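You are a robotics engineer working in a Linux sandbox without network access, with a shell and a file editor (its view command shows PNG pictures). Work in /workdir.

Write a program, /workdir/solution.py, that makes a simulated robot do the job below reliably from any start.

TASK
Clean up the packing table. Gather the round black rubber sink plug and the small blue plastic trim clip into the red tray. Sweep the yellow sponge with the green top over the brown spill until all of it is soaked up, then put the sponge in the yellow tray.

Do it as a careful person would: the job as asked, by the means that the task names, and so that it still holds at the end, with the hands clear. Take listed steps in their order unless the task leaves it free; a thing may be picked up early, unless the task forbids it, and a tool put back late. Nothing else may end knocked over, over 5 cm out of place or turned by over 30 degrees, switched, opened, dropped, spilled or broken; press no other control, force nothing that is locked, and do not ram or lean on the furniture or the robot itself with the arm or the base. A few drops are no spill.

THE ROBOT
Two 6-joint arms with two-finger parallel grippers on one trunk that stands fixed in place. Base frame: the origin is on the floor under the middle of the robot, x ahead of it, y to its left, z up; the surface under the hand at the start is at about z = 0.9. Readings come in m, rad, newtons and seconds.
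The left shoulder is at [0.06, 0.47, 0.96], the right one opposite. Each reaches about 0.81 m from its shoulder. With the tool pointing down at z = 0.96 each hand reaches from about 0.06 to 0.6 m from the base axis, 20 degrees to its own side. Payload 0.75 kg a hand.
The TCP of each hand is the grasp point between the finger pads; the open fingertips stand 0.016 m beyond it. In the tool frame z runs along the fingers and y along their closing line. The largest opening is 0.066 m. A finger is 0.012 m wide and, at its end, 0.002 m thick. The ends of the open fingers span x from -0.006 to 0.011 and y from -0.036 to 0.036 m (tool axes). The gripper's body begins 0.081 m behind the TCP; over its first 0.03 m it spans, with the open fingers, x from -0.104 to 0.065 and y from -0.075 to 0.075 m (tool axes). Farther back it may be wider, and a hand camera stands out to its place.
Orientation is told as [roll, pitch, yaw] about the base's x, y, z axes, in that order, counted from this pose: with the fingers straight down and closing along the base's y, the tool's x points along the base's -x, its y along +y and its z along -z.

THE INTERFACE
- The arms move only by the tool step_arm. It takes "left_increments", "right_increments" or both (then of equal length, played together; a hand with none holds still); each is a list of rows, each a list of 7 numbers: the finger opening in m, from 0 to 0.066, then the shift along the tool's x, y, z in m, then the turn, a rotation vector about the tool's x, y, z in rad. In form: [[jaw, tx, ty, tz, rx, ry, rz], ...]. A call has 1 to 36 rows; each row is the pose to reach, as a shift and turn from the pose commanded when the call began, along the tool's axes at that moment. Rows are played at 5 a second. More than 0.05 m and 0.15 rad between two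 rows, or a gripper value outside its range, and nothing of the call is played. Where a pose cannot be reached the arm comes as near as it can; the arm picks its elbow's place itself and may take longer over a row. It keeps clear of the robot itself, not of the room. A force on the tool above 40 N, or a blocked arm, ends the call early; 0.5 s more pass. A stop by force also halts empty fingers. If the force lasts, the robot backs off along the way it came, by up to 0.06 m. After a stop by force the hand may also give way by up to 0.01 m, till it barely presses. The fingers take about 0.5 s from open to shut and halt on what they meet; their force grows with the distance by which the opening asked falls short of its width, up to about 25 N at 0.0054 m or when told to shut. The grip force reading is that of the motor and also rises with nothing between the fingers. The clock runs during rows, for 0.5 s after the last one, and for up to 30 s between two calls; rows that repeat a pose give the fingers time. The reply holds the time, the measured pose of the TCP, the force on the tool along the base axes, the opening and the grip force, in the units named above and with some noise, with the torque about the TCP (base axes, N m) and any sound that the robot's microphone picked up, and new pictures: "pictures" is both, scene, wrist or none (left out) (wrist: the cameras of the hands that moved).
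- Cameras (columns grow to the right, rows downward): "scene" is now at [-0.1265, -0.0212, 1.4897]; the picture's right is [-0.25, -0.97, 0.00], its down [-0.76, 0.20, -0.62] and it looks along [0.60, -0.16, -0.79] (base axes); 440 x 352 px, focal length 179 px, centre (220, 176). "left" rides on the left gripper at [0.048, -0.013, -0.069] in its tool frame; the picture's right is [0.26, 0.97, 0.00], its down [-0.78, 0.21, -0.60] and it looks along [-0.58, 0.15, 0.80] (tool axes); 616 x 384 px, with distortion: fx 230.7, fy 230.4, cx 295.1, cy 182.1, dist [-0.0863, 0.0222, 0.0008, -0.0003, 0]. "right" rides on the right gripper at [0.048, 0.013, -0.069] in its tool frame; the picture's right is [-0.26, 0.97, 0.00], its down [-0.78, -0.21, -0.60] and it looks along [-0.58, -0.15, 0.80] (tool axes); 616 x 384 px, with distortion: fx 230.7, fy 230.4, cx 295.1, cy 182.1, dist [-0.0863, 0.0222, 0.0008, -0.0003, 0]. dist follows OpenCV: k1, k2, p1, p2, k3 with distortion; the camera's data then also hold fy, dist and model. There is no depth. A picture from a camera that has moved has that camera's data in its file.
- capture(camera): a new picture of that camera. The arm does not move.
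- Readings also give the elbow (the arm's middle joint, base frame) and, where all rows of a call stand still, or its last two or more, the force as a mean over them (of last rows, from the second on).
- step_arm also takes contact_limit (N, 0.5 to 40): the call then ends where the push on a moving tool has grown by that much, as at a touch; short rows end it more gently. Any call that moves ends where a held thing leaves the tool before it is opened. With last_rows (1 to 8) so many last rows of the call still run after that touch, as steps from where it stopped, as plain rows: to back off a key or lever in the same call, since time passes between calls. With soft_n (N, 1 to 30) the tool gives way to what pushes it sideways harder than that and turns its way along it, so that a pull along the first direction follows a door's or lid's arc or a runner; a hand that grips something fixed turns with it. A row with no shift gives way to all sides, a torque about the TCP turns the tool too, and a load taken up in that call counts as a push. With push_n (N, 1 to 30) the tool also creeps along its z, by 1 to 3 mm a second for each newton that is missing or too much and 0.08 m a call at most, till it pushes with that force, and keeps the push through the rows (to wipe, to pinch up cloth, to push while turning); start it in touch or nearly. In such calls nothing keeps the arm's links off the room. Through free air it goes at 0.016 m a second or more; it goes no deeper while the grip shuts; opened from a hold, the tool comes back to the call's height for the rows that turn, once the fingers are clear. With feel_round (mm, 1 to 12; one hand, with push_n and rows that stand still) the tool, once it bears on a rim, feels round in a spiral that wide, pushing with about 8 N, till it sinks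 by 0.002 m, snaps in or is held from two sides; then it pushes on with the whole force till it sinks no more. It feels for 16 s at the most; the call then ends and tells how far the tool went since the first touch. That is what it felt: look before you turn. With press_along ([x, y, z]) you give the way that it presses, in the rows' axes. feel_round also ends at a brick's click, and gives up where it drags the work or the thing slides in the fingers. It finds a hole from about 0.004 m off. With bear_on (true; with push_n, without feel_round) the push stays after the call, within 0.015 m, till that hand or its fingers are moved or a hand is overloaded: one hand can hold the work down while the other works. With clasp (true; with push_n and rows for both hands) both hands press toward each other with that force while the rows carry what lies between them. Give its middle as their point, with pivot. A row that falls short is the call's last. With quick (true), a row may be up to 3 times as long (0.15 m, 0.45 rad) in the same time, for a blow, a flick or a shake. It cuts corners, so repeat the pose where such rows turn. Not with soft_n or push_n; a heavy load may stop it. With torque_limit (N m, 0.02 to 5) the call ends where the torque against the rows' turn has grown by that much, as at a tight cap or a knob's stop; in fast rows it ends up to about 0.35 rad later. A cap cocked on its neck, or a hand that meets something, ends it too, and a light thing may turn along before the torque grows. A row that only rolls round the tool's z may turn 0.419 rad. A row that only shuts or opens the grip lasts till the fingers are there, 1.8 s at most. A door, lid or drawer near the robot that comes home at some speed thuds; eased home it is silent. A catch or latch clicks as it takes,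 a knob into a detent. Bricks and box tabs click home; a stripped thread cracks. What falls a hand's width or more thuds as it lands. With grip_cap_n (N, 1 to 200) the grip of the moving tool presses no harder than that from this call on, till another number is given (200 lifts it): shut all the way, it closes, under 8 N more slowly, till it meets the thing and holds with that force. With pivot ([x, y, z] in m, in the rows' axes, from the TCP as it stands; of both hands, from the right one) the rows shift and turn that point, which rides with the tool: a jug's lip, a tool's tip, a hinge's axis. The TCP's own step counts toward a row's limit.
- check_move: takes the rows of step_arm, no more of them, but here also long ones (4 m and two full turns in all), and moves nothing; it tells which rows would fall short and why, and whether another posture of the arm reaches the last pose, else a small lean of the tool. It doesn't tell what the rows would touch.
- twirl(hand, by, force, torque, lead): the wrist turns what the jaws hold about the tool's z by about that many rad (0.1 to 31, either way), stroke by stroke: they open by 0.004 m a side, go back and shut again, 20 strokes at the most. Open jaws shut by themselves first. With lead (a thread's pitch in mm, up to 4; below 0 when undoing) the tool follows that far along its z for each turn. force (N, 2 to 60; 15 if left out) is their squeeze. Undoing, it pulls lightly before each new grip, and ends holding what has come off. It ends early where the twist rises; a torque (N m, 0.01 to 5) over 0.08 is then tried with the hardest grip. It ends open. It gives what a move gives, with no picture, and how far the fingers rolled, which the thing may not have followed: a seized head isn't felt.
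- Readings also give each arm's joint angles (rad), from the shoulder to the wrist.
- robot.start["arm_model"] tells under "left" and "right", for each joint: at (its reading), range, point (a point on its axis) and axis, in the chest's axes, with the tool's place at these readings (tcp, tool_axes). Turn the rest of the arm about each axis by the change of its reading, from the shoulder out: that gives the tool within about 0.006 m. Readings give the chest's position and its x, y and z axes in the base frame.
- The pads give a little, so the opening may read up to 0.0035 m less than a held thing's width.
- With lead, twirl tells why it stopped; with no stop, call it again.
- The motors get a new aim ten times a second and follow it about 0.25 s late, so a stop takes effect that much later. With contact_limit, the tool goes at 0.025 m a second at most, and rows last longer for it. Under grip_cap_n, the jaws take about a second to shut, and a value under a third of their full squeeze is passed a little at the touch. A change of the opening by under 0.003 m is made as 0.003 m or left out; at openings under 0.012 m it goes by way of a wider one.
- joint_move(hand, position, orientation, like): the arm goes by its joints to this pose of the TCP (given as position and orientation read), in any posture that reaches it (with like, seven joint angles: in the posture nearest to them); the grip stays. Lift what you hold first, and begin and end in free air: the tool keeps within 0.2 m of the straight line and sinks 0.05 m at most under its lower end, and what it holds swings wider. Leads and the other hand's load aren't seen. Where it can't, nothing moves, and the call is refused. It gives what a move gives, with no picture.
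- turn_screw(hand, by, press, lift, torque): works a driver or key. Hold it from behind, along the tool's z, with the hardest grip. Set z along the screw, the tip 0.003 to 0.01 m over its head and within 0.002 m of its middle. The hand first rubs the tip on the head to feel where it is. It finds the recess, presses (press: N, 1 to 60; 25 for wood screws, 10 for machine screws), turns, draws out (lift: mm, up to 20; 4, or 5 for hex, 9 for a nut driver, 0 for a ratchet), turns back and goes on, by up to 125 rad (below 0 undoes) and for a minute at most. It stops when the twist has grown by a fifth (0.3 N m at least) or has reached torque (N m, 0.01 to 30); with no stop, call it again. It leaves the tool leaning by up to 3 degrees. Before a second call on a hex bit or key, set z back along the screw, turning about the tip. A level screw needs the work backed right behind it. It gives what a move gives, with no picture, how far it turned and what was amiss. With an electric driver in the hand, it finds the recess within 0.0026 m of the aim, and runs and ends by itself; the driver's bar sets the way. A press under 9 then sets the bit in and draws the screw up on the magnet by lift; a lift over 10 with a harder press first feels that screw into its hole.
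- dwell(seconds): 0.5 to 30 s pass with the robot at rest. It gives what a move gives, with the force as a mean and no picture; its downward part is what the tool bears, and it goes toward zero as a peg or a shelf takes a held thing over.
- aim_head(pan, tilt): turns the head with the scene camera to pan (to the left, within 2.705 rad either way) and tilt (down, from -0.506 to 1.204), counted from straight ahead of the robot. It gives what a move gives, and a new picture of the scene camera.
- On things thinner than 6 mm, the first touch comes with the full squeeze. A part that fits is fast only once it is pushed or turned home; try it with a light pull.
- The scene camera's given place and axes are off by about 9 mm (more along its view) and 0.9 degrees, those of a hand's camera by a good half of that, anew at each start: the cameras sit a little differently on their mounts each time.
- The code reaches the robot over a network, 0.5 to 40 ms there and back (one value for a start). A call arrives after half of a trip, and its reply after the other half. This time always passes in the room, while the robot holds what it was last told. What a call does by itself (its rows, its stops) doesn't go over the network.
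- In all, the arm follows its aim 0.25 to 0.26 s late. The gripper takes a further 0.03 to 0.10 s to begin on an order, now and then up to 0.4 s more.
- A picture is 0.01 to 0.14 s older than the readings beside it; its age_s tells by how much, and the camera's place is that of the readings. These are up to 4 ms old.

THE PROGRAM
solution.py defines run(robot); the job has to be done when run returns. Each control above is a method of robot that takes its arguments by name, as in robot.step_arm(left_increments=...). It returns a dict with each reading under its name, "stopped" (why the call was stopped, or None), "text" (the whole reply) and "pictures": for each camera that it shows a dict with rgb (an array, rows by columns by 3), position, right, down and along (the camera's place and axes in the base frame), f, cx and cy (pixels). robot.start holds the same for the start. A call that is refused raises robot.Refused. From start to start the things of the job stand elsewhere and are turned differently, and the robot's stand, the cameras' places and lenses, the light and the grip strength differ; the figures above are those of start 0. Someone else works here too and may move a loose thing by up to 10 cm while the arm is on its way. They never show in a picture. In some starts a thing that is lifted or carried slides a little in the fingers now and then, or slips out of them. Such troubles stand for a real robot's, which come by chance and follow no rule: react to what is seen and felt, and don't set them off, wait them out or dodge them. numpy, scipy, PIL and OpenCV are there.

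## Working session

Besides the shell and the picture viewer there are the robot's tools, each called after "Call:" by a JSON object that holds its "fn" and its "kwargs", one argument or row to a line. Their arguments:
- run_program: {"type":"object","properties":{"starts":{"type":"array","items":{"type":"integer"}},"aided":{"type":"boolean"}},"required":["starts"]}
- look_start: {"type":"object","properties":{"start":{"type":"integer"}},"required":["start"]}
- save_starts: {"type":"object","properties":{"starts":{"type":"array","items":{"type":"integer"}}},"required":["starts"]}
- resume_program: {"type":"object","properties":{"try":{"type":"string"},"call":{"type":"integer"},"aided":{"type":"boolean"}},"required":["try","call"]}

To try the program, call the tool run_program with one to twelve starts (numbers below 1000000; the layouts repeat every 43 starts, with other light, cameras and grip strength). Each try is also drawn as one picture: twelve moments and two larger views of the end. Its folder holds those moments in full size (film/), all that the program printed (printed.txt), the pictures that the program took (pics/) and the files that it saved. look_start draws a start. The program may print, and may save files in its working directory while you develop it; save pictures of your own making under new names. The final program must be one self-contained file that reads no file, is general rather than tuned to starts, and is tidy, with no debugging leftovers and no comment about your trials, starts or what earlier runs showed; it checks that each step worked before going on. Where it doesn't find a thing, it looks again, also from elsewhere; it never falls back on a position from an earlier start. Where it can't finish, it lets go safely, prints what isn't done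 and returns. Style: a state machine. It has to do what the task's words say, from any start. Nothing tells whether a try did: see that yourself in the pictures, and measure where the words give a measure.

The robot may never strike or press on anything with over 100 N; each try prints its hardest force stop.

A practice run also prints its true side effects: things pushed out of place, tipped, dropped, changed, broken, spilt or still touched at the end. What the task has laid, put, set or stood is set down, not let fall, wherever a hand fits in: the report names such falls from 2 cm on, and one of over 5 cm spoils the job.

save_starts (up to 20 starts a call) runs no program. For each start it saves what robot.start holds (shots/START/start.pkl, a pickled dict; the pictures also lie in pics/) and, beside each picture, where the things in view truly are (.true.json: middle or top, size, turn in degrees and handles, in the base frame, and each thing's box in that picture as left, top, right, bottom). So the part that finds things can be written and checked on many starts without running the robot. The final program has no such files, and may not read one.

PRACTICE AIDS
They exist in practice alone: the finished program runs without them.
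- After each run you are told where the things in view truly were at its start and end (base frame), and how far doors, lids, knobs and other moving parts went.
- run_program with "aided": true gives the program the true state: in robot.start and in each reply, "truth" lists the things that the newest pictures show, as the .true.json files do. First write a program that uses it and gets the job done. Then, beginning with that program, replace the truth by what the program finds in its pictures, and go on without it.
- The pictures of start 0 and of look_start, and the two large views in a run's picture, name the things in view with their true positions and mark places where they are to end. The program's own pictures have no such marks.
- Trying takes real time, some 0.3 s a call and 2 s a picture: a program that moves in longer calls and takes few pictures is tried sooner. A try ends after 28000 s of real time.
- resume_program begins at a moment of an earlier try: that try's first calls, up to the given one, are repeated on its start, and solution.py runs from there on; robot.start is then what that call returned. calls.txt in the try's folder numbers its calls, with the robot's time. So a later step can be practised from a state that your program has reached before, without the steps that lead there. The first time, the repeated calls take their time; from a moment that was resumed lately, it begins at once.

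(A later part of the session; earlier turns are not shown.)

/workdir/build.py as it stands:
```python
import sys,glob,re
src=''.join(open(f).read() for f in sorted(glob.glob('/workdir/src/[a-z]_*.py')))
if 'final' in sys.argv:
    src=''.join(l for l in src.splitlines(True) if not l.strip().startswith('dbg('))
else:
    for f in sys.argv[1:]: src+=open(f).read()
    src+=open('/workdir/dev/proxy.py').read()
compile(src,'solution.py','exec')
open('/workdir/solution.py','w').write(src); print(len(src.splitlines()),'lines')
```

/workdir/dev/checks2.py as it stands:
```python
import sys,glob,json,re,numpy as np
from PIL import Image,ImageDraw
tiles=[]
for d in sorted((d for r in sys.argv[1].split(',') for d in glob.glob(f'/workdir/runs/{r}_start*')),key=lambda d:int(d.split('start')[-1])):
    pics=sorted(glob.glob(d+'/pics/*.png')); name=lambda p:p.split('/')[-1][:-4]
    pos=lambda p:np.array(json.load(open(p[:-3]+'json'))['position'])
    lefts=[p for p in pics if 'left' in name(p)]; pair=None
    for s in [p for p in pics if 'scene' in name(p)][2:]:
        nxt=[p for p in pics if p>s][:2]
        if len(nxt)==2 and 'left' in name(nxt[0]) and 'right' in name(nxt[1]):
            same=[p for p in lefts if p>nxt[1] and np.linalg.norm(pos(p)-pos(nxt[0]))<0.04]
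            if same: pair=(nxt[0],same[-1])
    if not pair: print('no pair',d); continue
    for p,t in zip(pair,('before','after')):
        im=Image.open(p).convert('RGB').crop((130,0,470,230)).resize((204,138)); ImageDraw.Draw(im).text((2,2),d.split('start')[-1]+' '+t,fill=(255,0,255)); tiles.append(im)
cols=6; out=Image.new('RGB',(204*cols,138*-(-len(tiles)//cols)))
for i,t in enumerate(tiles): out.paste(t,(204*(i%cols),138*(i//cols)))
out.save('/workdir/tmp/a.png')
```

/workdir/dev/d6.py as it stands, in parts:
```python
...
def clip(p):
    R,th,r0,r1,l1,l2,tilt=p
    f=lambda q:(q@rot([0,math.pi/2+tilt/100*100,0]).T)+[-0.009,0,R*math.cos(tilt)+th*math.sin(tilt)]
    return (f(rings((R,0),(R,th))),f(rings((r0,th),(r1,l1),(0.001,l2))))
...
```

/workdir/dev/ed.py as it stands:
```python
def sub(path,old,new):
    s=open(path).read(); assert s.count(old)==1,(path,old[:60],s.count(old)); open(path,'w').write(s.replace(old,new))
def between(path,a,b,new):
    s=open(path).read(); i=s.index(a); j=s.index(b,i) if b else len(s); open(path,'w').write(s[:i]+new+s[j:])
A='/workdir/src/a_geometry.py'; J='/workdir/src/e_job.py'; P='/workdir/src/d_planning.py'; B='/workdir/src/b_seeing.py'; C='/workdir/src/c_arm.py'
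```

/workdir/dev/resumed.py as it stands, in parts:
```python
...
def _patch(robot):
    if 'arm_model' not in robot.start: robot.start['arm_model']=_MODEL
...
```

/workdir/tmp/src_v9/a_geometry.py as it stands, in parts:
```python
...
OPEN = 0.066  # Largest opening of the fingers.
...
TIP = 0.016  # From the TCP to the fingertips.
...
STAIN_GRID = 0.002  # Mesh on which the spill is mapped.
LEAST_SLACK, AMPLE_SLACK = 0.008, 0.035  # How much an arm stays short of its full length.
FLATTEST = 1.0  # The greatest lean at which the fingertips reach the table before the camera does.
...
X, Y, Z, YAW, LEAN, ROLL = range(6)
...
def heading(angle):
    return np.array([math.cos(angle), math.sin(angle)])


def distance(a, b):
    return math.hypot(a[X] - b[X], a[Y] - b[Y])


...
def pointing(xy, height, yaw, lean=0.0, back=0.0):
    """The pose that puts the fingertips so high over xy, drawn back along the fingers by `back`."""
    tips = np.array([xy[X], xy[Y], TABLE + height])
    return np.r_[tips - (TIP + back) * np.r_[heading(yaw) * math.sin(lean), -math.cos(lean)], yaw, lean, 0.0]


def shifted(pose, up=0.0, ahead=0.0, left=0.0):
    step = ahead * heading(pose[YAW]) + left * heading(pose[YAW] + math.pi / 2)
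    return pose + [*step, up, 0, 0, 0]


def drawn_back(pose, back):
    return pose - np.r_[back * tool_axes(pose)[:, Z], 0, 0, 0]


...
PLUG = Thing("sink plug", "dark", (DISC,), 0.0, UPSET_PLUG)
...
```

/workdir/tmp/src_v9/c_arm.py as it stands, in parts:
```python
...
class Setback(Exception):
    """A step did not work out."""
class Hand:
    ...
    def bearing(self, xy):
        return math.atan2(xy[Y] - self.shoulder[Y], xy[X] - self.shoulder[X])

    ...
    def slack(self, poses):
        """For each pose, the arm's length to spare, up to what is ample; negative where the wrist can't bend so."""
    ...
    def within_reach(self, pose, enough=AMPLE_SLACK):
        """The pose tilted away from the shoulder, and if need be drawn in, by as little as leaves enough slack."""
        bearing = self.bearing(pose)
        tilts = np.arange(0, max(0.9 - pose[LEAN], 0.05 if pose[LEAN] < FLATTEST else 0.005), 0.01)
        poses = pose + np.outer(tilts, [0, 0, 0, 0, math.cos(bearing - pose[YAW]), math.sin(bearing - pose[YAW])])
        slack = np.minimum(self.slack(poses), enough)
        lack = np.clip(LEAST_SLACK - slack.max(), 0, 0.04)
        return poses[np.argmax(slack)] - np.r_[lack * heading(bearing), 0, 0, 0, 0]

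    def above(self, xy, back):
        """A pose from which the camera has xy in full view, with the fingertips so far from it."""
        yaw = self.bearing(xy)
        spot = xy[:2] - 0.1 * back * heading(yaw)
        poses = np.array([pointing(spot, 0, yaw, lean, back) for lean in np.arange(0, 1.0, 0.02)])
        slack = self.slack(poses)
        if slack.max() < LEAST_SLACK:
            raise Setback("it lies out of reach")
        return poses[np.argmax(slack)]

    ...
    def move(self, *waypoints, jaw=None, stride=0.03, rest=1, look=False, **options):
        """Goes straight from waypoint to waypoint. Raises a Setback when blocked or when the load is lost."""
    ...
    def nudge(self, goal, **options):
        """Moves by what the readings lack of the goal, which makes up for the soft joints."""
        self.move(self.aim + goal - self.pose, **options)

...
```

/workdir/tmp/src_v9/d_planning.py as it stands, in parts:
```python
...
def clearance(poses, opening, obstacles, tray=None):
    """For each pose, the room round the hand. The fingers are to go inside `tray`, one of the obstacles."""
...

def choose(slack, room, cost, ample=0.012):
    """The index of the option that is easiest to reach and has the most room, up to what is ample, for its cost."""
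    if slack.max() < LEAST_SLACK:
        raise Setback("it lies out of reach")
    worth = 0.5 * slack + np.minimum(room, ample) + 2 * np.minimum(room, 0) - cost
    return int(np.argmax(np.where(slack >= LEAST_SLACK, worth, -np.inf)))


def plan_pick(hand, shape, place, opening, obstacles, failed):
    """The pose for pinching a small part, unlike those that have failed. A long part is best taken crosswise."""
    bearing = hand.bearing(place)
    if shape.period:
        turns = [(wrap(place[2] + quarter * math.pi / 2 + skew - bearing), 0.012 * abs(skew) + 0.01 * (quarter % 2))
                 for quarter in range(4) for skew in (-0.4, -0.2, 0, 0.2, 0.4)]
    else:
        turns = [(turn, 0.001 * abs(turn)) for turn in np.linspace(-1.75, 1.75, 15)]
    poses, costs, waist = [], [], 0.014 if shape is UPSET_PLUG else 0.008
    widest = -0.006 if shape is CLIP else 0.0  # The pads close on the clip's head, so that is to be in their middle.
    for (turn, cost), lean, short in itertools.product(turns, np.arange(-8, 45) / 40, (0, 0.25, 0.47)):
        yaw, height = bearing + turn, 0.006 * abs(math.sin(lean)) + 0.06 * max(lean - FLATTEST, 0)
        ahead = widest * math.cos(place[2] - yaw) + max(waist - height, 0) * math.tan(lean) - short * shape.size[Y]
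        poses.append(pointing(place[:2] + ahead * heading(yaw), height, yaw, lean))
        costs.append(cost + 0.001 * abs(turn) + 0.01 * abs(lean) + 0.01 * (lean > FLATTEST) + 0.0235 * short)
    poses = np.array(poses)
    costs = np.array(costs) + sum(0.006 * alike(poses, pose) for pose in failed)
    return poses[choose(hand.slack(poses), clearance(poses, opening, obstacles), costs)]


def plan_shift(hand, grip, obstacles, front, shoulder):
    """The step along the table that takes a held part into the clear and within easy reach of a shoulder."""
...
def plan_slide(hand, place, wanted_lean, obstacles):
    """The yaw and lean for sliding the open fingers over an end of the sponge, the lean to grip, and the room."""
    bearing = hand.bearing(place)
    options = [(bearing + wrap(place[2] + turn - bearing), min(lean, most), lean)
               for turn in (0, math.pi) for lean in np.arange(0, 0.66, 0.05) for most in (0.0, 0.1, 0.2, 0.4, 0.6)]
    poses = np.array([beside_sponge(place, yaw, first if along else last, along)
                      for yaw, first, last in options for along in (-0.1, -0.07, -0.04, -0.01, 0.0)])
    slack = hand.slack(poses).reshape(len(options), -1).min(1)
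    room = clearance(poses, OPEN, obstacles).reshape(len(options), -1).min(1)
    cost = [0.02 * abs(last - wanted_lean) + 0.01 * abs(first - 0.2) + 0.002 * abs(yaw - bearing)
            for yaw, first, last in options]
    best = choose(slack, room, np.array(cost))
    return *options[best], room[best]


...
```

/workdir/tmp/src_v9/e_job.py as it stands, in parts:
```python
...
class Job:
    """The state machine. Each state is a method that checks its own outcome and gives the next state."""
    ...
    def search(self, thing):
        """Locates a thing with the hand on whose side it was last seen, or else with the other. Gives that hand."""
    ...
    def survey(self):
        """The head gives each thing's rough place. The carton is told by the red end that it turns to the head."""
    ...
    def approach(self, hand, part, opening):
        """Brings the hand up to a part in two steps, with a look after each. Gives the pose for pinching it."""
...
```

Call:
{"fn": "run_program", "kwargs": {
  "starts": [794,795,796,797,798,799,800,801,802,803,804,805]
}}

```text
start 794: the program ran to its end; ended at 287 s after 151 calls; force stops 0; side effects: none; picture: runs/107_start794/film.png
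truly, at the start (base frame, m): parts tray middle [0.417, 0.072, 0.92], turned -140.0 degrees; sink plug middle [0.566, 0.021, 0.91], turned 89.0 degrees; sponge middle [0.46, -0.298, 0.916]; parts tray middle [0.62, -0.147, 0.915], turned 144.0 degrees; brake pad box middle [0.38, -0.45, 0.937], turned -86.0 degrees
truly, at the end (base frame, m): trim clip middle [0.397, 0.09, 0.913], turned 127.0 degrees; parts tray middle [0.42, 0.073, 0.92], turned -142.0 degrees; sink plug middle [0.44, 0.073, 0.914], turned 125.0 degrees; sponge middle [0.702, -0.192, 0.92]; parts tray middle [0.699, -0.196, 0.915], turned 142.0 degrees; brake pad box middle [0.38, -0.45, 0.937], turned -86.0 degrees; fuel filter box middle [0.38, -0.63, 0.97], turned -98.0 degrees
truly, parts that move: top packing table drawer slides from 0 (shut) to 336 (open) mm: 0 at the start, 0 to 0 on the way, 0 at the end; scanner clear key slides from 0 (shut) to 4 (open) mm: -0 at the start, -0 to -0 on the way, -0 at the end; second packing table drawer slides from 0 (shut) to 336 (open) mm: 0 at the start, 0 to 0 on the way, 0 at the end
FIND_TRAY: the yellow tray is not where it was
The job is done.

start 795: the program ran to its end; ended at 280 s after 150 calls; force stops 0; side effects: none; picture: runs/107_start795/film.png
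truly, at the start (base frame, m): trim clip middle [0.38, 0.125, 0.909], turned -7.0 degrees; parts tray middle [0.488, 0.161, 0.92], turned -89.0 degrees; sink plug middle [0.538, -0.017, 0.91], turned 109.0 degrees; sponge middle [0.432, -0.273, 0.916]; parts tray middle [0.562, -0.161, 0.915], turned -98.0 degrees; brake pad box middle [0.38, -0.45, 0.937], turned -86.0 degrees
truly, at the end (base frame, m): trim clip middle [0.481, 0.186, 0.913], turned -92.0 degrees; parts tray middle [0.489, 0.16, 0.92], turned -87.0 degrees; sink plug middle [0.502, 0.145, 0.914], turned 86.0 degrees; sponge middle [0.562, -0.16, 0.92]; parts tray middle [0.562, -0.161, 0.915], turned -98.0 degrees; brake pad box middle [0.38, -0.45, 0.937], turned -86.0 degrees; fuel filter box middle [0.38, -0.63, 0.97], turned -98.0 degrees
truly, parts that move: top packing table drawer slides from 0 (shut) to 336 (open) mm: 0 at the start, 0 to 0 on the way, 0 at the end; second packing table drawer slides from 0 (shut) to 336 (open) mm: 0 at the start, 0 to 0 on the way, 0 at the end; scanner clear key slides from 0 (shut) to 4 (open) mm: -0 at the start, -0 to -0 on the way, -0 at the end
The job is done.

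start 796: the program ran to its end; ended at 274 s after 150 calls; force stops 0; side effects: none; picture: runs/107_start796/film.png
truly, at the start (base frame, m): trim clip middle [0.366, 0.198, 0.909], turned -159.0 degrees; parts tray middle [0.423, 0.079, 0.92], turned -157.0 degrees; sink plug middle [0.655, 0.194, 0.91], turned 164.0 degrees; sponge middle [0.448, -0.155, 0.916]; parts tray middle [0.637, -0.135, 0.915], turned 11.0 degrees; brake pad box middle [0.43, -0.4, 0.937], turned -86.0 degrees
truly, at the end (base frame, m): trim clip middle [0.414, 0.106, 0.913], turned 109.0 degrees; parts tray middle [0.421, 0.081, 0.92], turned -157.0 degrees; sink plug middle [0.445, 0.074, 0.914], turned 168.0 degrees; sponge middle [0.635, -0.133, 0.92]; parts tray middle [0.637, -0.135, 0.915], turned 11.0 degrees; fuel filter box middle [0.43, -0.58, 0.97], turned -98.0 degrees; brake pad box middle [0.43, -0.4, 0.937], turned -86.0 degrees; parts tray middle [0.42, -0.8, 0.93], turned -90.0 degrees
truly, parts that move: top packing table drawer slides from 0 (shut) to 336 (open) mm: 0 at the start, 0 to 0 on the way, 0 at the end; scanner clear key slides from 0 (shut) to 4 (open) mm: -0 at the start, -0 to -0 on the way, -0 at the end; second packing table drawer slides from 0 (shut) to 336 (open) mm: 0 at the start, 0 to 0 on the way, 0 at the end
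PICK_PART: the sink plug is not where it was
The job is done.

start 797: the program ran to its end; ended at 288 s after 151 calls; force stops 0; side effects: none; picture: runs/107_start797/film.png
truly, at the start (base frame, m): trim clip middle [0.322, 0.262, 0.909], turned -142.0 degrees; parts tray middle [0.472, 0.12, 0.92], turned 94.0 degrees; sink plug middle [0.658, 0.244, 0.91], turned 44.0 degrees; sponge middle [0.301, -0.133, 0.916]; parts tray middle [0.561, -0.082, 0.915], turned 67.0 degrees; brake pad box middle [0.38, -0.35, 0.937], turned -86.0 degrees
truly, at the end (base frame, m): trim clip middle [0.451, 0.114, 0.913], turned -179.0 degrees; parts tray middle [0.477, 0.119, 0.92], turned 94.0 degrees; sink plug middle [0.498, 0.105, 0.914], turned 53.0 degrees; sponge middle [0.559, -0.079, 0.92]; parts tray middle [0.561, -0.082, 0.915], turned 67.0 degrees; fuel filter box middle [0.38, -0.53, 0.97], turned -98.0 degrees; brake pad box middle [0.38, -0.35, 0.937], turned -86.0 degrees; parts tray middle [0.37, -0.75, 0.93], turned -90.0 degrees
truly, parts that move: top packing table drawer slides from 0 (shut) to 336 (open) mm: 0 at the start, 0 to 0 on the way, 0 at the end; second packing table drawer slides from 0 (shut) to 336 (open) mm: 0 at the start, 0 to 0 on the way, 0 at the end
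PICK_PART: the sink plug is not where it was
The job is done.

start 798: the program ran to its end; ended at 277 s after 149 calls; force stops 0; side effects: none; picture: runs/107_start798/film.png
truly, at the start (base frame, m): parts tray middle [0.375, 0.093, 0.92], turned 33.0 degrees; sink plug middle [0.629, 0.077, 0.91], turned 65.0 degrees; sponge middle [0.362, -0.218, 0.916]; parts tray middle [0.634, -0.143, 0.915], turned -92.0 degrees; brake pad box middle [0.43, -0.4, 0.937], turned -86.0 degrees
truly, at the end (base frame, m): trim clip middle [0.361, 0.111, 0.913], turned 125.0 degrees; parts tray middle [0.38, 0.094, 0.92], turned 32.0 degrees; sink plug middle [0.395, 0.093, 0.914], turned 88.0 degrees; sponge middle [0.643, -0.146, 0.92]; parts tray middle [0.634, -0.143, 0.915], turned -92.0 degrees; fuel filter box middle [0.43, -0.58, 0.97], turned -98.0 degrees; brake pad box middle [0.43, -0.4, 0.937], turned -86.0 degrees; parts tray middle [0.42, -0.8, 0.93], turned -90.0 degrees
truly, parts that move: top packing table drawer slides from 0 (shut) to 336 (open) mm: 0 at the start, 0 to 0 on the way, 0 at the end; scanner clear key slides from 0 (shut) to 4 (open) mm: -0 at the start, -0 to -0 on the way, -0 at the end; second packing table drawer slides from 0 (shut) to 336 (open) mm: 0 at the start, 0 to 0 on the way, 0 at the end
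The job is done.

start 799: the program ran to its end; ended at 318 s after 191 calls; force stops 0; side effects: none; picture: runs/107_start799/film.png
truly, at the start (base frame, m): trim clip middle [0.534, 0.175, 0.909], turned 143.0 degrees; parts tray middle [0.404, 0.092, 0.92], turned -123.0 degrees; sink plug middle [0.494, 0.27, 0.91], turned -140.0 degrees; sponge middle [0.374, -0.249, 0.916]; parts tray middle [0.552, -0.193, 0.915], turned -170.0 degrees; brake pad box middle [0.43, -0.4, 0.937], turned -86.0 degrees
truly, at the end (base frame, m): trim clip middle [0.385, 0.121, 0.913], turned 153.0 degrees; parts tray middle [0.402, 0.104, 0.92], turned -119.0 degrees; sink plug middle [0.412, 0.081, 0.914], turned 172.0 degrees; sponge middle [0.569, -0.254, 0.92]; parts tray middle [0.571, -0.256, 0.915], turned -170.0 degrees; fuel filter box middle [0.43, -0.58, 0.97], turned -98.0 degrees; brake pad box middle [0.43, -0.4, 0.937], turned -86.0 degrees; parts tray middle [0.42, -0.8, 0.93], turned -90.0 degrees
truly, parts that move: top packing table drawer slides from 0 (shut) to 336 (open) mm: 0 at the start, 0 to 0 on the way, 0 at the end; scanner clear key slides from 0 (shut) to 4 (open) mm: -0 at the start, -0 to -0 on the way, -0 at the end; second packing table drawer slides from 0 (shut) to 336 (open) mm: 0 at the start, 0 to 0 on the way, 0 at the end
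FIND_TRAY: the yellow tray is not where it was
The job is done.

start 800: the program ran to its end; ended at 274 s after 147 calls; force stops 0; side effects: none; picture: runs/107_start800/film.png
truly, at the start (base frame, m): trim clip middle [0.428, 0.298, 0.909], turned 86.0 degrees; parts tray middle [0.421, 0.144, 0.92], turned -158.0 degrees; sink plug middle [0.546, 0.17, 0.91], turned -168.0 degrees; sponge middle [0.387, -0.178, 0.916]; parts tray middle [0.547, -0.08, 0.915], turned -100.0 degrees; brake pad box middle [0.38, -0.35, 0.937], turned -86.0 degrees
truly, at the end (base frame, m): trim clip middle [0.411, 0.174, 0.913], turned 117.0 degrees; parts tray middle [0.421, 0.148, 0.92], turned -157.0 degrees; sink plug middle [0.443, 0.137, 0.914], turned -173.0 degrees; sponge middle [0.546, -0.076, 0.92]; parts tray middle [0.547, -0.08, 0.915], turned -100.0 degrees; fuel filter box middle [0.38, -0.53, 0.97], turned -98.0 degrees; brake pad box middle [0.38, -0.35, 0.937], turned -86.0 degrees; parts tray middle [0.37, -0.75, 0.93], turned -90.0 degrees
truly, parts that move: top packing table drawer slides from 0 (shut) to 336 (open) mm: 0 at the start, 0 to 0 on the way, 0 at the end; second packing table drawer slides from 0 (shut) to 336 (open) mm: 0 at the start, 0 to 0 on the way, 0 at the end
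The job is done.

start 801: the program ran to its end; ended at 330 s after 161 calls; force stops 0; side effects: none; picture: runs/107_start801/film.png
truly, at the start (base frame, m): trim clip middle [0.327, 0.187, 0.909], turned 85.0 degrees; parts tray middle [0.396, 0.082, 0.92], turned -172.0 degrees; sink plug middle [0.702, 0.094, 0.91], turned -43.0 degrees; sponge middle [0.348, -0.189, 0.916]; parts tray middle [0.584, -0.227, 0.915], turned -29.0 degrees; brake pad box middle [0.43, -0.4, 0.937], turned -86.0 degrees
truly, at the end (base frame, m): trim clip middle [0.397, 0.106, 0.913], turned 99.0 degrees; parts tray middle [0.394, 0.081, 0.92], turned -172.0 degrees; sink plug middle [0.725, 0.044, 0.91], turned -43.0 degrees; sponge middle [0.581, -0.231, 0.92]; parts tray middle [0.584, -0.227, 0.915], turned -29.0 degrees; fuel filter box middle [0.43, -0.58, 0.97], turned -98.0 degrees; brake pad box middle [0.43, -0.4, 0.937], turned -86.0 degrees; parts tray middle [0.42, -0.8, 0.93], turned -90.0 degrees
truly, parts that move: top packing table drawer slides from 0 (shut) to 336 (open) mm: 0 at the start, 0 to 0 on the way, 0 at the end; scanner clear key slides from 0 (shut) to 4 (open) mm: -0 at the start, -0 to -0 on the way, -0 at the end; second packing table drawer slides from 0 (shut) to 336 (open) mm: 0 at the start, 0 to 0 on the way, 0 at the end
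PICK_PART: the sink plug is not where it was
PICK_PART: it lies out of reach
PICK_PART: it lies out of reach
PICK_PART: it lies out of reach
PICK_PART: it lies out of reach
PICK_PART: it lies out of reach
PICK_PART: it lies out of reach
PICK_PART: it lies out of reach
PICK_PART: it lies out of reach
PICK_PART: it lies out of reach
PICK_PART: it lies out of reach
PICK_PART: it lies out of reach
Not done: putting away the sink plug

start 802: the program ran to its end; ended at 385 s after 194 calls; force stops 0; side effects: none; picture: runs/107_start802/film.png
truly, at the start (base frame, m): trim clip middle [0.405, 0.131, 0.909], turned -54.0 degrees; parts tray middle [0.483, -0.137, 0.92], turned 96.0 degrees; sink plug middle [0.644, -0.133, 0.91], turned 51.0 degrees; sponge middle [0.415, -0.392, 0.916]; parts tray middle [0.676, -0.3, 0.915], turned -136.0 degrees
truly, at the end (base frame, m): trim clip middle [0.487, -0.171, 0.913], turned -70.0 degrees; parts tray middle [0.49, -0.13, 0.92], turned 96.0 degrees; sink plug middle [0.498, -0.118, 0.914], turned 96.0 degrees; sponge middle [0.677, -0.302, 0.92]; parts tray middle [0.676, -0.301, 0.915], turned -136.0 degrees; brake pad box middle [0.43, -0.6, 0.937], turned -86.0 degrees; fuel filter box middle [0.43, -0.78, 0.97], turned -98.0 degrees
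truly, parts that move: top packing table drawer slides from 0 (shut) to 336 (open) mm: 0 at the start, 0 to 0 on the way, 0 at the end; second packing table drawer slides from 0 (shut) to 336 (open) mm: 0 at the start, 0 to 0 on the way, 0 at the end
PICK_PART: the sink plug is not where it was
The job is done.

start 803: the program ran to its end; ended at 267 s after 141 calls; force stops 0; side effects: none; picture: runs/107_start803/film.png
truly, at the start (base frame, m): trim clip middle [0.385, 0.239, 0.909], turned 73.0 degrees; parts tray middle [0.41, 0.031, 0.92], turned 170.0 degrees; sink plug middle [0.562, 0.122, 0.91], turned 87.0 degrees; sponge middle [0.411, -0.287, 0.916]; parts tray middle [0.6, -0.174, 0.915], turned -83.0 degrees; brake pad box middle [0.38, -0.45, 0.937], turned -86.0 degrees
truly, at the end (base frame, m): trim clip middle [0.385, 0.04, 0.913], turned 171.0 degrees; parts tray middle [0.412, 0.032, 0.92], turned 170.0 degrees; sink plug middle [0.426, 0.016, 0.914], turned 67.0 degrees; sponge middle [0.603, -0.172, 0.92]; parts tray middle [0.6, -0.174, 0.915], turned -83.0 degrees; brake pad box middle [0.38, -0.45, 0.937], turned -86.0 degrees; fuel filter box middle [0.38, -0.63, 0.97], turned -98.0 degrees
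truly, parts that move: top packing table drawer slides from 0 (shut) to 336 (open) mm: 0 at the start, 0 to 0 on the way, 0 at the end; second packing table drawer slides from 0 (shut) to 336 (open) mm: 0 at the start, 0 to 0 on the way, 0 at the end
The job is done.

start 804: the program ran to its end; ended at 283 s after 152 calls; force stops 0; side effects: none; picture: runs/107_start804/film.png
truly, at the start (base frame, m): trim clip middle [0.49, 0.33, 0.909], turned 170.0 degrees; parts tray middle [0.404, 0.085, 0.92], turned -24.0 degrees; sink plug middle [0.691, 0.277, 0.91], turned -131.0 degrees; sponge middle [0.334, -0.215, 0.916]; parts tray middle [0.661, -0.062, 0.915], turned -58.0 degrees; brake pad box middle [0.43, -0.4, 0.937], turned -86.0 degrees
truly, at the end (base frame, m): trim clip middle [0.388, 0.106, 0.913], turned 163.0 degrees; parts tray middle [0.41, 0.088, 0.92], turned -25.0 degrees; sink plug middle [0.421, 0.072, 0.914], turned 176.0 degrees; sponge middle [0.666, -0.057, 0.92]; parts tray middle [0.659, -0.061, 0.915], turned -59.0 degrees; fuel filter box middle [0.43, -0.58, 0.97], turned -98.0 degrees; brake pad box middle [0.43, -0.4, 0.937], turned -86.0 degrees; parts tray middle [0.42, -0.8, 0.93], turned -90.0 degrees
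truly, parts that move: top packing table drawer slides from 0 (shut) to 336 (open) mm: 0 at the start, 0 to 0 on the way, 0 at the end; second packing table drawer slides from 0 (shut) to 336 (open) mm: 0 at the start, 0 to 0 on the way, 0 at the end
The job is done.

start 805: the program ran to its end; ended at 327 s after 186 calls; force stops 0; side effects: none; picture: runs/107_start805/film.png
truly, at the start (base frame, m): trim clip middle [0.445, 0.24, 0.909], turned 156.0 degrees; parts tray middle [0.547, 0.018, 0.92], turned 15.0 degrees; sink plug middle [0.53, 0.232, 0.91], turned 170.0 degrees; sponge middle [0.496, -0.258, 0.916]; parts tray middle [0.654, -0.143, 0.915], turned -27.0 degrees; brake pad box middle [0.43, -0.4, 0.937], turned -86.0 degrees
truly, at the end (base frame, m): trim clip middle [0.543, 0.034, 0.909], turned -176.0 degrees; parts tray middle [0.55, 0.024, 0.92], turned 18.0 degrees; sink plug middle [0.576, 0.006, 0.914], turned 145.0 degrees; sponge middle [0.658, -0.143, 0.92]; parts tray middle [0.654, -0.143, 0.915], turned -27.0 degrees; fuel filter box middle [0.43, -0.58, 0.97], turned -98.0 degrees; brake pad box middle [0.43, -0.4, 0.937], turned -86.0 degrees; parts tray middle [0.42, -0.8, 0.93], turned -90.0 degrees
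truly, parts that move: top packing table drawer slides from 0 (shut) to 336 (open) mm: 0 at the start, 0 to 0 on the way, 0 at the end; scanner clear key slides from 0 (shut) to 4 (open) mm: -0 at the start, -0 to -0 on the way, -0 at the end; second packing table drawer slides from 0 (shut) to 336 (open) mm: 0 at the start, 0 to 0 on the way, 0 at the end
The job is done.
```

```bash
cd /workdir && python3 dev/checks2.py 104,107; python3 -c "
from PIL import Image
a=Image.open('tmp/a.png'); a.resize((a.width*3//4,a.height*3//4),Image.LANCZOS).save('tmp/a.png')"; sed -n 1,14p runs/107_start801/calls.txt; ls runs/107_start801/pics | grep png | head -14 | tr '\n' ' '; grep -n "lowered\|choose\|STATE\|SETB\|see sink" runs/085_start454/trace.txt | head -24 | cut -c1-170
```

```text
1 4.4 s step_arm
2 8.8 s step_arm
3 10.0 s aim_head
4 14.4 s step_arm
5 17.9 s step_arm
6 20.5 s step_arm
7 21.8 s step_arm
8 25.6 s step_arm
9 29.4 s step_arm
10 33.2 s step_arm
11 36.7 s step_arm
12 40.5 s step_arm
13 44.0 s step_arm
14 47.7 s step_arm
000_left.png 000_right.png 000_scene.png 001_left.png 002_right.png 004_scene.png 005_left.png 006_left.png 008_left.png 010_left.png 012_left.png 013_left.png 015_left.png 016_left.png 4:STATE SURVEY
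9:STATE FIND_PART
20:    see sink plug  [0.7221 0.0333 1.6992] twist [ 1.1  1.1 -0. ] rise -0.0049
22:STATE PICK_PART
23:    choose: slack 0.0086 room 0.0008 cost 0.0168
26:    see sink plug  [0.7171 0.0368 1.5791] twist [1.2 0.7 0. ] rise -0.0102
27:    choose: slack 0.0109 room 0.0026 cost 0.0165
30:    see sink plug  [0.7163 0.0367 0.0473] twist [1.1 0.5 0. ] rise -0.0101
39:    lowered, off [-0.0004 -0.0013 -0.0003 -0.0093  0.0167  0.0052]
42:STATE SHIFT_PART
43:    choose: slack 0.0318 room -0.0020 cost 0.0722
57:    lowered, off [ 0.0012 -0.0033  0.0022  0.0223  0.0163 -0.0303]
61:STATE FIND_PART
69:    see sink plug  [ 0.6509  0.0658 -0.0949] twist [1.1 0.8 0. ] rise -0.0030
71:STATE PICK_PART
72:    choose: slack 0.0350 room 0.0234 cost 0.0080
75:    see sink plug  [ 0.6482  0.067  -0.107 ] twist [0.9 0.2 0. ] rise -0.0076
76:    choose: slack 0.0350 room 0.0234 cost 0.0080
79:    see sink plug  [ 0.6458  0.0683 -0.035 ] twist [1.3 1.  0. ] rise -0.0066
88:    lowered, off [ 0.0004 -0.0012  0.0032 -0.0022  0.0093  0.0025]
91:STATE SET_DOWN_PART
95:    choose: slack 0.0350 room 0.0042 cost -0.0039
107:    lowered, off [ 0.0006 -0.0011 -0.002   0.0045  0.0032 -0.0063]
111:STATE FIND_PART
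```

View /workdir/tmp/a.png

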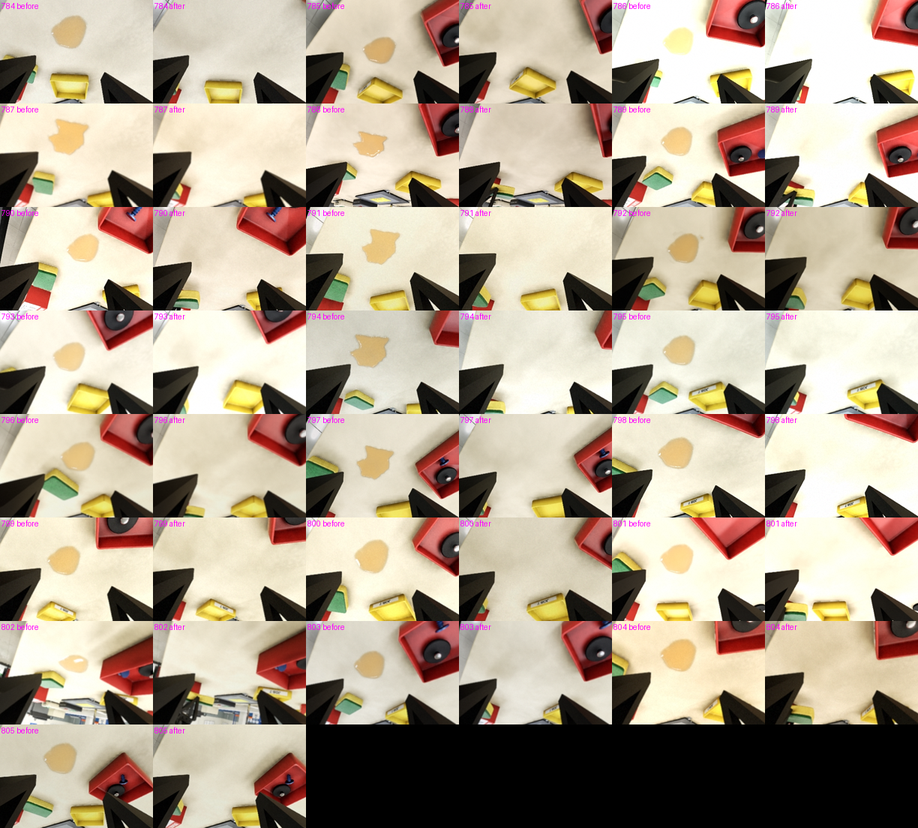

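```bash
cd /workdir && cat > dev/exp29.py <<'E'

_plan=plan_pick
def plan_pick(hand, shape, place, opening, obstacles, failed):
    print('  plan', hand.side, place[:2], 'dist %.4f'%distance(place,hand.shoulder), 'twist', np.degrees(cv2.Rodrigues(hand.twist)[0].ravel()).round(1), 'rise %.4f'%hand.rise, end=' ')
    p=_plan(hand, shape, place, opening, obstacles, failed)
    print('lean %.2f short %.4f slack %.4f'%(p[LEAN],(place[:2]-drawn_back(p,-TIP)[:2])@heading(p[YAW]),hand.slack(p[None])[0]))
    return p
ATTEMPTS=5
def run(robot):
    _patch(robot)
    j=Job(robot); j.goals=j.goals[:1]; j.run()
E
python3 build.py dev/resumed.py dev/exp29.py; grep -n "def plan_pick" -A20 src/d_planning.py | tail -12 | cut -c1-60
```

```text
1661 lines
45-    widest = -0.006 if shape is CLIP else 0.0  # The pads
46-    for (turn, cost), lean, short in itertools.product(tu
47-        yaw, height = bearing + turn, 0.006 * abs(math.si
48-        ahead = widest * math.cos(place[2] - yaw) + max(w
49-        poses.append(pointing(place[:2] + ahead * heading
50-        costs.append(cost + 0.001 * abs(turn) + 0.01 * ab
51-    poses = np.array(poses)
52-    costs = np.array(costs) + sum(0.006 * alike(poses, po
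53-    return poses[choose(hand.slack(poses), clearance(pose
54-
55-
56-def plan_shift(hand, grip, obstacles, front, shoulder):
```

Call:
{"fn": "resume_program", "kwargs": {
  "try": "107_start801",
  "call": 8
}}

```text
start 801: the program ran to its end; ended at 74 s after 14 calls; force stops 0; side effects: none; picture: runs/108_start801/film.png
truly, at the start (base frame, m): trim clip middle [0.327, 0.187, 0.909], turned 85.0 degrees; parts tray middle [0.396, 0.082, 0.92], turned -172.0 degrees; sink plug middle [0.702, 0.094, 0.91], turned -43.0 degrees; sponge middle [0.348, -0.189, 0.916]; parts tray middle [0.584, -0.227, 0.915], turned -29.0 degrees; brake pad box middle [0.43, -0.4, 0.937], turned -86.0 degrees
truly, at the end (base frame, m): parts tray middle [0.396, 0.082, 0.92], turned -172.0 degrees; sink plug middle [0.725, 0.044, 0.91], turned -43.0 degrees; sponge middle [0.348, -0.189, 0.916]; parts tray middle [0.584, -0.227, 0.915], turned -29.0 degrees; fuel filter box middle [0.43, -0.58, 0.97], turned -98.0 degrees; brake pad box middle [0.43, -0.4, 0.937], turned -86.0 degrees; parts tray middle [0.42, -0.8, 0.93], turned -90.0 degrees
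  plan left [0.7325 0.0397] dist 0.7984 twist [ 0.5 -0.9  0. ] rise 0.0002 PICK_PART: it lies out of reach
  plan left [0.7343 0.0431] dist 0.7981 twist [ 0.9 -2.6  0. ] rise -0.0041 PICK_PART: it lies out of reach
  plan left [0.7329 0.0417] dist 0.7976 twist [ 0.6 -1.7  0. ] rise -0.0022 PICK_PART: it lies out of reach
  plan left [0.7329 0.0418] dist 0.7975 twist [ 0.3 -1.7  0. ] rise -0.0024 PICK_PART: it lies out of reach
  plan left [0.7337 0.0414] dist 0.7985 twist [ 0.5 -1.8  0. ] rise -0.0023 PICK_PART: it lies out of reach
Not done: putting away the sink plug
```

```bash
cd /workdir && python3 - <<'E'
import sys; sys.path.insert(0,'dev')
from ed import *
sub(P,'''    return poses[choose(hand.slack(poses), clearance(poses, opening, obstacles), costs)]


def plan_shift''','''    slack = hand.slack(poses)
    lack = np.clip(LEAST_SLACK + 0.001 - slack.max(), 0, 0.025)  # For a far part, the arm goes as near as it can.
    best = choose(slack + lack, clearance(poses, opening, obstacles), costs)
    return shifted(poses[best], ahead=min(slack[best] - FULL_STRETCH, 0.0))


def plan_shift''')
sub(A,'''LEAST_SLACK, AMPLE_SLACK = 0.008, 0.035  # How much''','''FULL_STRETCH, LEAST_SLACK, AMPLE_SLACK = 0.002, 0.008, 0.035  # How much''')
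sub(C,'''lack = np.clip(LEAST_SLACK - slack.max(), 0, 0.04)''','''lack = np.clip(min(LEAST_SLACK, enough) - slack.max(), 0, 0.04)''')
E
python3 build.py dev/resumed.py dev/exp29.py
```

```text
1664 lines
```

Call:
{"fn": "resume_program", "kwargs": {
  "try": "107_start801",
  "call": 8
}}

```text
start 801: the program ran to its end; ended at 125 s after 58 calls; force stops 0; side effects: none; picture: runs/109_start801/film.png
truly, at the start (base frame, m): trim clip middle [0.327, 0.187, 0.909], turned 85.0 degrees; parts tray middle [0.396, 0.082, 0.92], turned -172.0 degrees; sink plug middle [0.702, 0.094, 0.91], turned -43.0 degrees; sponge middle [0.348, -0.189, 0.916]; parts tray middle [0.584, -0.227, 0.915], turned -29.0 degrees; brake pad box middle [0.43, -0.4, 0.937], turned -86.0 degrees
truly, at the end (base frame, m): parts tray middle [0.397, 0.081, 0.92], turned -172.0 degrees; sink plug middle [0.405, 0.071, 0.914], turned -48.0 degrees; sponge middle [0.348, -0.189, 0.916]; parts tray middle [0.584, -0.227, 0.915], turned -29.0 degrees; fuel filter box middle [0.43, -0.58, 0.97], turned -98.0 degrees; brake pad box middle [0.43, -0.4, 0.937], turned -86.0 degrees; parts tray middle [0.42, -0.8, 0.93], turned -90.0 degrees
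  plan left [0.7323 0.0398] dist 0.7981 twist [ 0.5 -0.8  0. ] rise -0.0001 lean 1.10 short 0.0110 slack 0.0082
  plan left [0.7335 0.0486] dist 0.7944 twist [ 0.6 -1.8  0. ] rise -0.0056 lean 1.10 short 0.0110 slack 0.0099
  plan left [0.6622 0.0727] dist 0.7214 twist [ 1.  -2.6  0. ] rise -0.0021 lean 0.88 short -0.0041 slack 0.0350
  plan left [0.6621 0.0778] dist 0.7186 twist [ 0.5 -2.9  0. ] rise -0.0045 lean 0.88 short -0.0041 slack 0.0350
The job is done.
```

```bash
cd /workdir && cat > dev/exp30.py <<'E'

PUSH=0.015
def run(robot):
    _patch(robot)
    j=Job(robot); j.goals=j.goals[:1]; j.survey(); h=j.search(PLUG)
    j.approach(h,PLUG,OPEN); place=h.places[PLUG]; yaw=h.bearing(place)
    at=lambda d: pointing(place[:2]+d*heading(yaw),0.012,yaw,1.1)
    h.move(shifted(at(-0.045),up=0.02),jaw=0.025); h.nudge(at(-0.04)); h.nudge(at(-0.03))
    for d in np.arange(-0.025,-0.02+PUSH+0.001,0.005): h.nudge(at(d),stride=0.004)
    h.move(shifted(at(-0.06),up=0.03)); h.move(jaw=OPEN); j.tried.clear()
    print('pushed'); j.run()
E
python3 build.py dev/resumed.py dev/exp29.py dev/exp30.py
```

```text
1675 lines
```

Call:
{"fn": "resume_program", "kwargs": {
  "try": "107_start801",
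  "call": 8
}}

```text
start 801: the program ran to its end; ended at 125 s after 41 calls; force stops 0; side effects: none; picture: runs/110_start801/film.png
truly, at the start (base frame, m): trim clip middle [0.327, 0.187, 0.909], turned 85.0 degrees; parts tray middle [0.396, 0.082, 0.92], turned -172.0 degrees; sink plug middle [0.702, 0.094, 0.91], turned -43.0 degrees; sponge middle [0.348, -0.189, 0.916]; parts tray middle [0.584, -0.227, 0.915], turned -29.0 degrees; brake pad box middle [0.43, -0.4, 0.937], turned -86.0 degrees
truly, at the end (base frame, m): parts tray middle [0.396, 0.082, 0.92], turned -172.0 degrees; sink plug middle [0.751, 0.029, 0.91], turned -49.0 degrees; sponge middle [0.348, -0.189, 0.916]; parts tray middle [0.584, -0.227, 0.915], turned -29.0 degrees; fuel filter box middle [0.43, -0.58, 0.97], turned -98.0 degrees; brake pad box middle [0.43, -0.4, 0.937], turned -86.0 degrees; parts tray middle [0.42, -0.8, 0.93], turned -90.0 degrees
  plan left [0.7329 0.0395] dist 0.7988 twist [ 0.1 -1.5  0. ] rise -0.0021 lean 1.10 short 0.0110 slack 0.0060
  plan left [0.7331 0.0485] dist 0.7941 twist [ 0.5 -2.1 -0. ] rise -0.0054 lean 1.10 short 0.0110 slack 0.0097
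pushed
  plan left [0.7474 0.0295] dist 0.8164 twist [ 0.2 -0.8 -0. ] rise 0.0006 lean 1.10 short 0.0232 slack 0.0020
  plan left [0.7473 0.0386] dist 0.8115 twist [ 0.5 -1.6 -0. ] rise -0.0047 lean 1.10 short 0.0198 slack 0.0020
PICK_PART: the fingers missed the sink plug
  plan left [0.763  0.0269] dist 0.8310 twist [ 1.  -2.8 -0. ] rise -0.0043 PICK_PART: it lies out of reach
  plan left [0.7609 0.0276] dist 0.8288 twist [ 0.5 -2.  -0. ] rise -0.0034 PICK_PART: it lies out of reach
  plan left [0.7613 0.0272] dist 0.8294 twist [ 0.3 -1.9 -0. ] rise -0.0032 PICK_PART: it lies out of reach
  plan left [0.7614 0.0274] dist 0.8294 twist [ 0.4 -2.  -0. ] rise -0.0032 PICK_PART: it lies out of reach
Not done: putting away the sink plug
```

```bash
cd /workdir && sed -i 's/^PUSH=0.015/PUSH=0.010/; s/np.arange(-0.025,-0.02+PUSH+0.001,0.005)/np.linspace(-0.025,-0.022+PUSH,3)/' dev/exp30.py && sed -i 's/slack.max(), 0, 0.025)  # For a far/slack.max(), 0, 0.02)  # For a far/' src/d_planning.py && python3 build.py dev/resumed.py dev/exp29.py dev/exp30.py
```

```text
1675 lines
```

Call:
{"fn": "resume_program", "kwargs": {
  "try": "107_start801",
  "call": 8
}}

```text
start 801: the program ran to its end; ended at 121 s after 38 calls; force stops 0; side effects: none; picture: runs/111_start801/film.png
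truly, at the start (base frame, m): trim clip middle [0.327, 0.187, 0.909], turned 85.0 degrees; parts tray middle [0.396, 0.082, 0.92], turned -172.0 degrees; sink plug middle [0.702, 0.094, 0.91], turned -43.0 degrees; sponge middle [0.348, -0.189, 0.916]; parts tray middle [0.584, -0.227, 0.915], turned -29.0 degrees; brake pad box middle [0.43, -0.4, 0.937], turned -86.0 degrees
truly, at the end (base frame, m): parts tray middle [0.396, 0.082, 0.92], turned -172.0 degrees; sink plug middle [0.747, 0.033, 0.91], turned -36.0 degrees; sponge middle [0.348, -0.189, 0.916]; parts tray middle [0.584, -0.227, 0.915], turned -29.0 degrees; fuel filter box middle [0.43, -0.58, 0.97], turned -98.0 degrees; brake pad box middle [0.43, -0.4, 0.937], turned -86.0 degrees; parts tray middle [0.42, -0.8, 0.93], turned -90.0 degrees
  plan left [0.7329 0.0391] dist 0.7990 twist [ 0.1 -1.5  0. ] rise -0.0020 lean 1.10 short 0.0110 slack 0.0057
  plan left [0.733  0.0484] dist 0.7941 twist [ 0.4 -2.1 -0. ] rise -0.0051 lean 1.10 short 0.0110 slack 0.0095
pushed
  plan left [0.7399 0.0354] dist 0.8070 twist [ 0.3 -0.9 -0. ] rise 0.0004 lean 1.10 short 0.0139 slack 0.0020
  plan left [0.7402 0.0441] dist 0.8025 twist [ 0.5 -1.8 -0. ] rise -0.0049 lean 1.10 short 0.0112 slack 0.0020
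PICK_PART: the fingers missed the sink plug
  plan left [0.7578 0.0306] dist 0.8246 twist [ 1.1 -2.6 -0. ] rise -0.0041 PICK_PART: it lies out of reach
  plan left [0.7561 0.0311] dist 0.8230 twist [ 0.5 -1.8 -0. ] rise -0.0028 PICK_PART: it lies out of reach
  plan left [0.7557 0.0305] dist 0.8229 twist [ 0.3 -1.8 -0. ] rise -0.0033 PICK_PART: it lies out of reach
  plan left [0.7563 0.031 ] dist 0.8231 twist [ 0.4 -1.9 -0. ] rise -0.0034 PICK_PART: it lies out of reach
Not done: putting away the sink plug
```

```bash
cd /workdir && awk '/STATE PICK_PART/{n++} n==1' runs/111_start801/trace.txt | grep -v "fit " | head -20 | cut -c1-190; echo; awk '/STATE PICK_PART/{n++} n==1' runs/109_start801/trace.txt | grep -v "fit " | head -19 | tail -9 | cut -c1-190; ls runs/111_start801/pics | grep png | tr '\n' ' '
```

```text
STATE PICK_PART
  #19 l t=68.0 n=8 p=[0.6567, 0.0886, 0.9745] o=[-0.056, -1.112, -0.511] F=[1.6, -2.1, 5.7] w=0.0653 ff=0.0 pic   
    see sink plug  [0.7402 0.0441 0.0536] twist [ 0.5 -1.8 -0. ] rise -0.0049
  #20 l t=69.7 n=4 p=[0.6868, 0.0751, 0.9652] o=[-0.068, -1.094, -0.504] F=[-24.0, 14.2, 0.4] w=0.0653 ff=0.1 pic   
    see sink plug  [0.7385 0.0441 0.2985] twist [ 0.6 -2.3 -0. ] rise -0.0051
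  #21 l t=70.5 n=1 p=[0.6869, 0.0751, 0.9648] o=[-0.068, -1.094, -0.504] F=[-22.99, 13.43, -0.21] w=0.0653 ff=0.0 pic   
  #22 l t=71.9 n=4 p=[0.7139, 0.06, 0.9563] o=[-0.065, -1.071, -0.501] F=[-20.65, 12.79, 0.25] w=0.0653 ff=0.0 pic   
  #23 l t=73.0 n=3 p=[0.7154, 0.0591, 0.9459] o=[-0.063, -1.068, -0.501] F=[-20.16, 12.14, 1.37] w=0.0653 ff=0.1 pic   
  #24 l t=74.1 n=3 p=[0.7164, 0.0585, 0.9401] o=[-0.065, -1.074, -0.499] F=[1.79, -1.39, 5.19] w=0.0653 ff=0.1 pic   
  #25 l t=75.3 n=3 p=[0.7168, 0.0587, 0.926] o=[-0.063, -1.068, -0.499] F=[5.32, -3.26, 4.46] w=0.0653 ff=0.1 pic   
  #26 l t=76.4 n=3 p=[0.7169, 0.0585, 0.9215] o=[-0.063, -1.068, -0.499] F=[5.9, -3.75, 4.23] w=0.0653 ff=0.1 pic   
    lowered, off [-0.      0.0009 -0.0022  0.0052 -0.002  -0.0007]
  #27 l t=79.3 n=3 p=[0.7172, 0.0595, 0.921] o=[-0.063, -1.061, -0.504] F=[-11.56, 7.15, 2.31] w=0.0 ff=10.6 pic {'grip_cap_n': 15}  
  #28 l t=81.3 n=3 p=[0.7167, 0.0597, 0.9196] o=[-0.056, -1.059, -0.51] F=[0.36, 0.01, -0.24] w=0.0658 ff=0.1 pic   
SETBACK the fingers missed the sink plug
  #29 l t=82.8 n=5 p=[0.7001, 0.0702, 0.983] o=[-0.052, -1.021, -0.515] F=[11.2, -6.4, -6.0] w=0.0658 ff=0.1 pic   
STATE FIND_PART
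  #30 l t=87.0 n=18 p=[0.3694, 0.0986, 1.085] o=[-0.038, -0.08, -0.871] F=[14.64, -16.38, 6.41] w=0.0658 ff=0.1 pic   
    see red tray  [0.3997 0.0789 1.6964] twist [ 1.6 -2.9 -0. ] rise 0.0012
    in tray? sink plug [0.7629 0.0143 0.    ] 0.53 beyond 0.2656

  #13 l t=50.7 n=3 p=[0.7108, 0.0608, 0.926] o=[-0.058, -1.072, -0.509] F=[3.95, -2.99, 5.67] w=0.0659 ff=0.1 pic   
  #14 l t=51.8 n=3 p=[0.711, 0.0608, 0.924] o=[-0.058, -1.073, -0.509] F=[3.3, -1.88, 5.95] w=0.0659 ff=0.1 pic   
    lowered, off [ 0.0003 -0.0011  0.     -0.0034  0.0012  0.0026]
  #15 l t=53.7 n=3 p=[0.7101, 0.0611, 0.9185] o=[-0.051, -1.065, -0.517] F=[-4.08, 2.98, 3.09] w=0.0418 ff=13.0 pic {'grip_cap_n': 15}  
  #16 l t=55.2 n=2 p=[0.7094, 0.0619, 0.9259] o=[-0.044, -1.049, -0.522] F=[-19.7, 13.3, -2.7] w=0.0421 ff=11.4 pic {'grip_cap_n': 10}  
STATE SHIFT_PART
  #17 l t=56.5 n=4 p=[0.71, 0.0617, 0.9288] o=[-0.043, -1.056, -0.522] F=[-11.2, 6.8, 3.1] w=0.0421 ff=11.8 pic   
  #18 l t=57.9 n=4 p=[0.7104, 0.0613, 0.9266] o=[-0.044, -1.058, -0.522] F=[-26.0, 16.7, 1.4] w=0.0421 ff=11.2 pic   
  #19 l t=59.2 n=4 p=[0.7111, 0.0608, 0.9245] o=[-0.045, -1.064, -0.52] F=[-6.1, 4.6, 2.8] w=0.0421 ff=11.6 pic   
013_left.png 014_right.png 015_left.png 017_scene.png 018_left.png 020_left.png 021_left.png 034_scene.png 035_left.png 036_left.png 038_left.png 039_left.png 052_left.png 053_left.png 055_left.png 056_left.png 058_left.png 059_left.png 061_left.png 062_left.png 
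```

```bash
cd /workdir && python3 - <<'E'
import sys; sys.path.insert(0,'dev')
from ed import *
between(P,'''    lack = np.clip(LEAST_SLACK + 0.001''','''    return shifted(poses[best], ahead=min(slack[best]''','''    far = slack.max() < 0.02  # Then the arm stretches out fully and goes as near as it can.
    least = np.clip(slack.max(), -0.01, FULL_STRETCH) if far else LEAST_SLACK
    best = choose(slack, clearance(poses, opening, obstacles), costs, least=least)
''')
sub(P,'def choose(slack, room, cost, ample=0.012):','def choose(slack, room, cost, ample=0.012, least=LEAST_SLACK):')
sub(P,'''    if slack.max() < LEAST_SLACK:
        raise Setback("it lies out of reach")
    worth''','''    if slack.max() < least:
        raise Setback("it lies out of reach")
    worth''')
sub(P,'np.where(slack >= LEAST_SLACK, worth','np.where(slack >= least, worth')
sub(A,'AMPLE_SLACK = 0.002, 0.008','AMPLE_SLACK = 0.003, 0.008')
E
python3 build.py dev/resumed.py dev/exp29.py; for s in 454 458; do ls -d runs/*_start$s; done | tr '\n' ' '; sed -n 1,9p runs/079_start454/calls.txt runs/080_start454/calls.txt 2>/dev/null | tr '\n' ';'; grep -h "^[0-9]* " runs/085_start454/calls.txt | head -12 | tr '\n' ';'; head -3 runs/085_start454/trace.txt | cut -c1-120
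```

```text
1665 lines
runs/080_start454 runs/083_start454 runs/084_start454 runs/085_start454 runs/080_start458 runs/081_start458 runs/082_start458 1 4.5 s step_arm;2 8.8 s step_arm;3 10.0 s aim_head;4 14.4 s step_arm;5 17.4 s step_arm;6 19.7 s step_arm;7 21.0 s step_arm;8 24.1 s step_arm;9 27.6 s step_arm;1 4.5 s step_arm;2 8.8 s step_arm;3 10.0 s aim_head;4 14.4 s step_arm;5 17.4 s step_arm;6 19.7 s step_arm;7 21.0 s step_arm;8 24.1 s step_arm;9 27.6 s step_arm;10 29.3 s step_arm;11 33.4 s step_arm;12 37.2 s step_arm;    calibrate left 1 [-0.0085  0.0005  0.0049] 0.0002
  #1 r t=66.7 n=1 p=[0.2201, -0.4726, 1.1374] o=[0.019, -0.005, 0.498] F=[1.76, 0.03, 0.5] w=0.0661 ff=0.1 pic   
    calibrate right 0 [-0.0355  0.0223  0.0135] 0.0064
```

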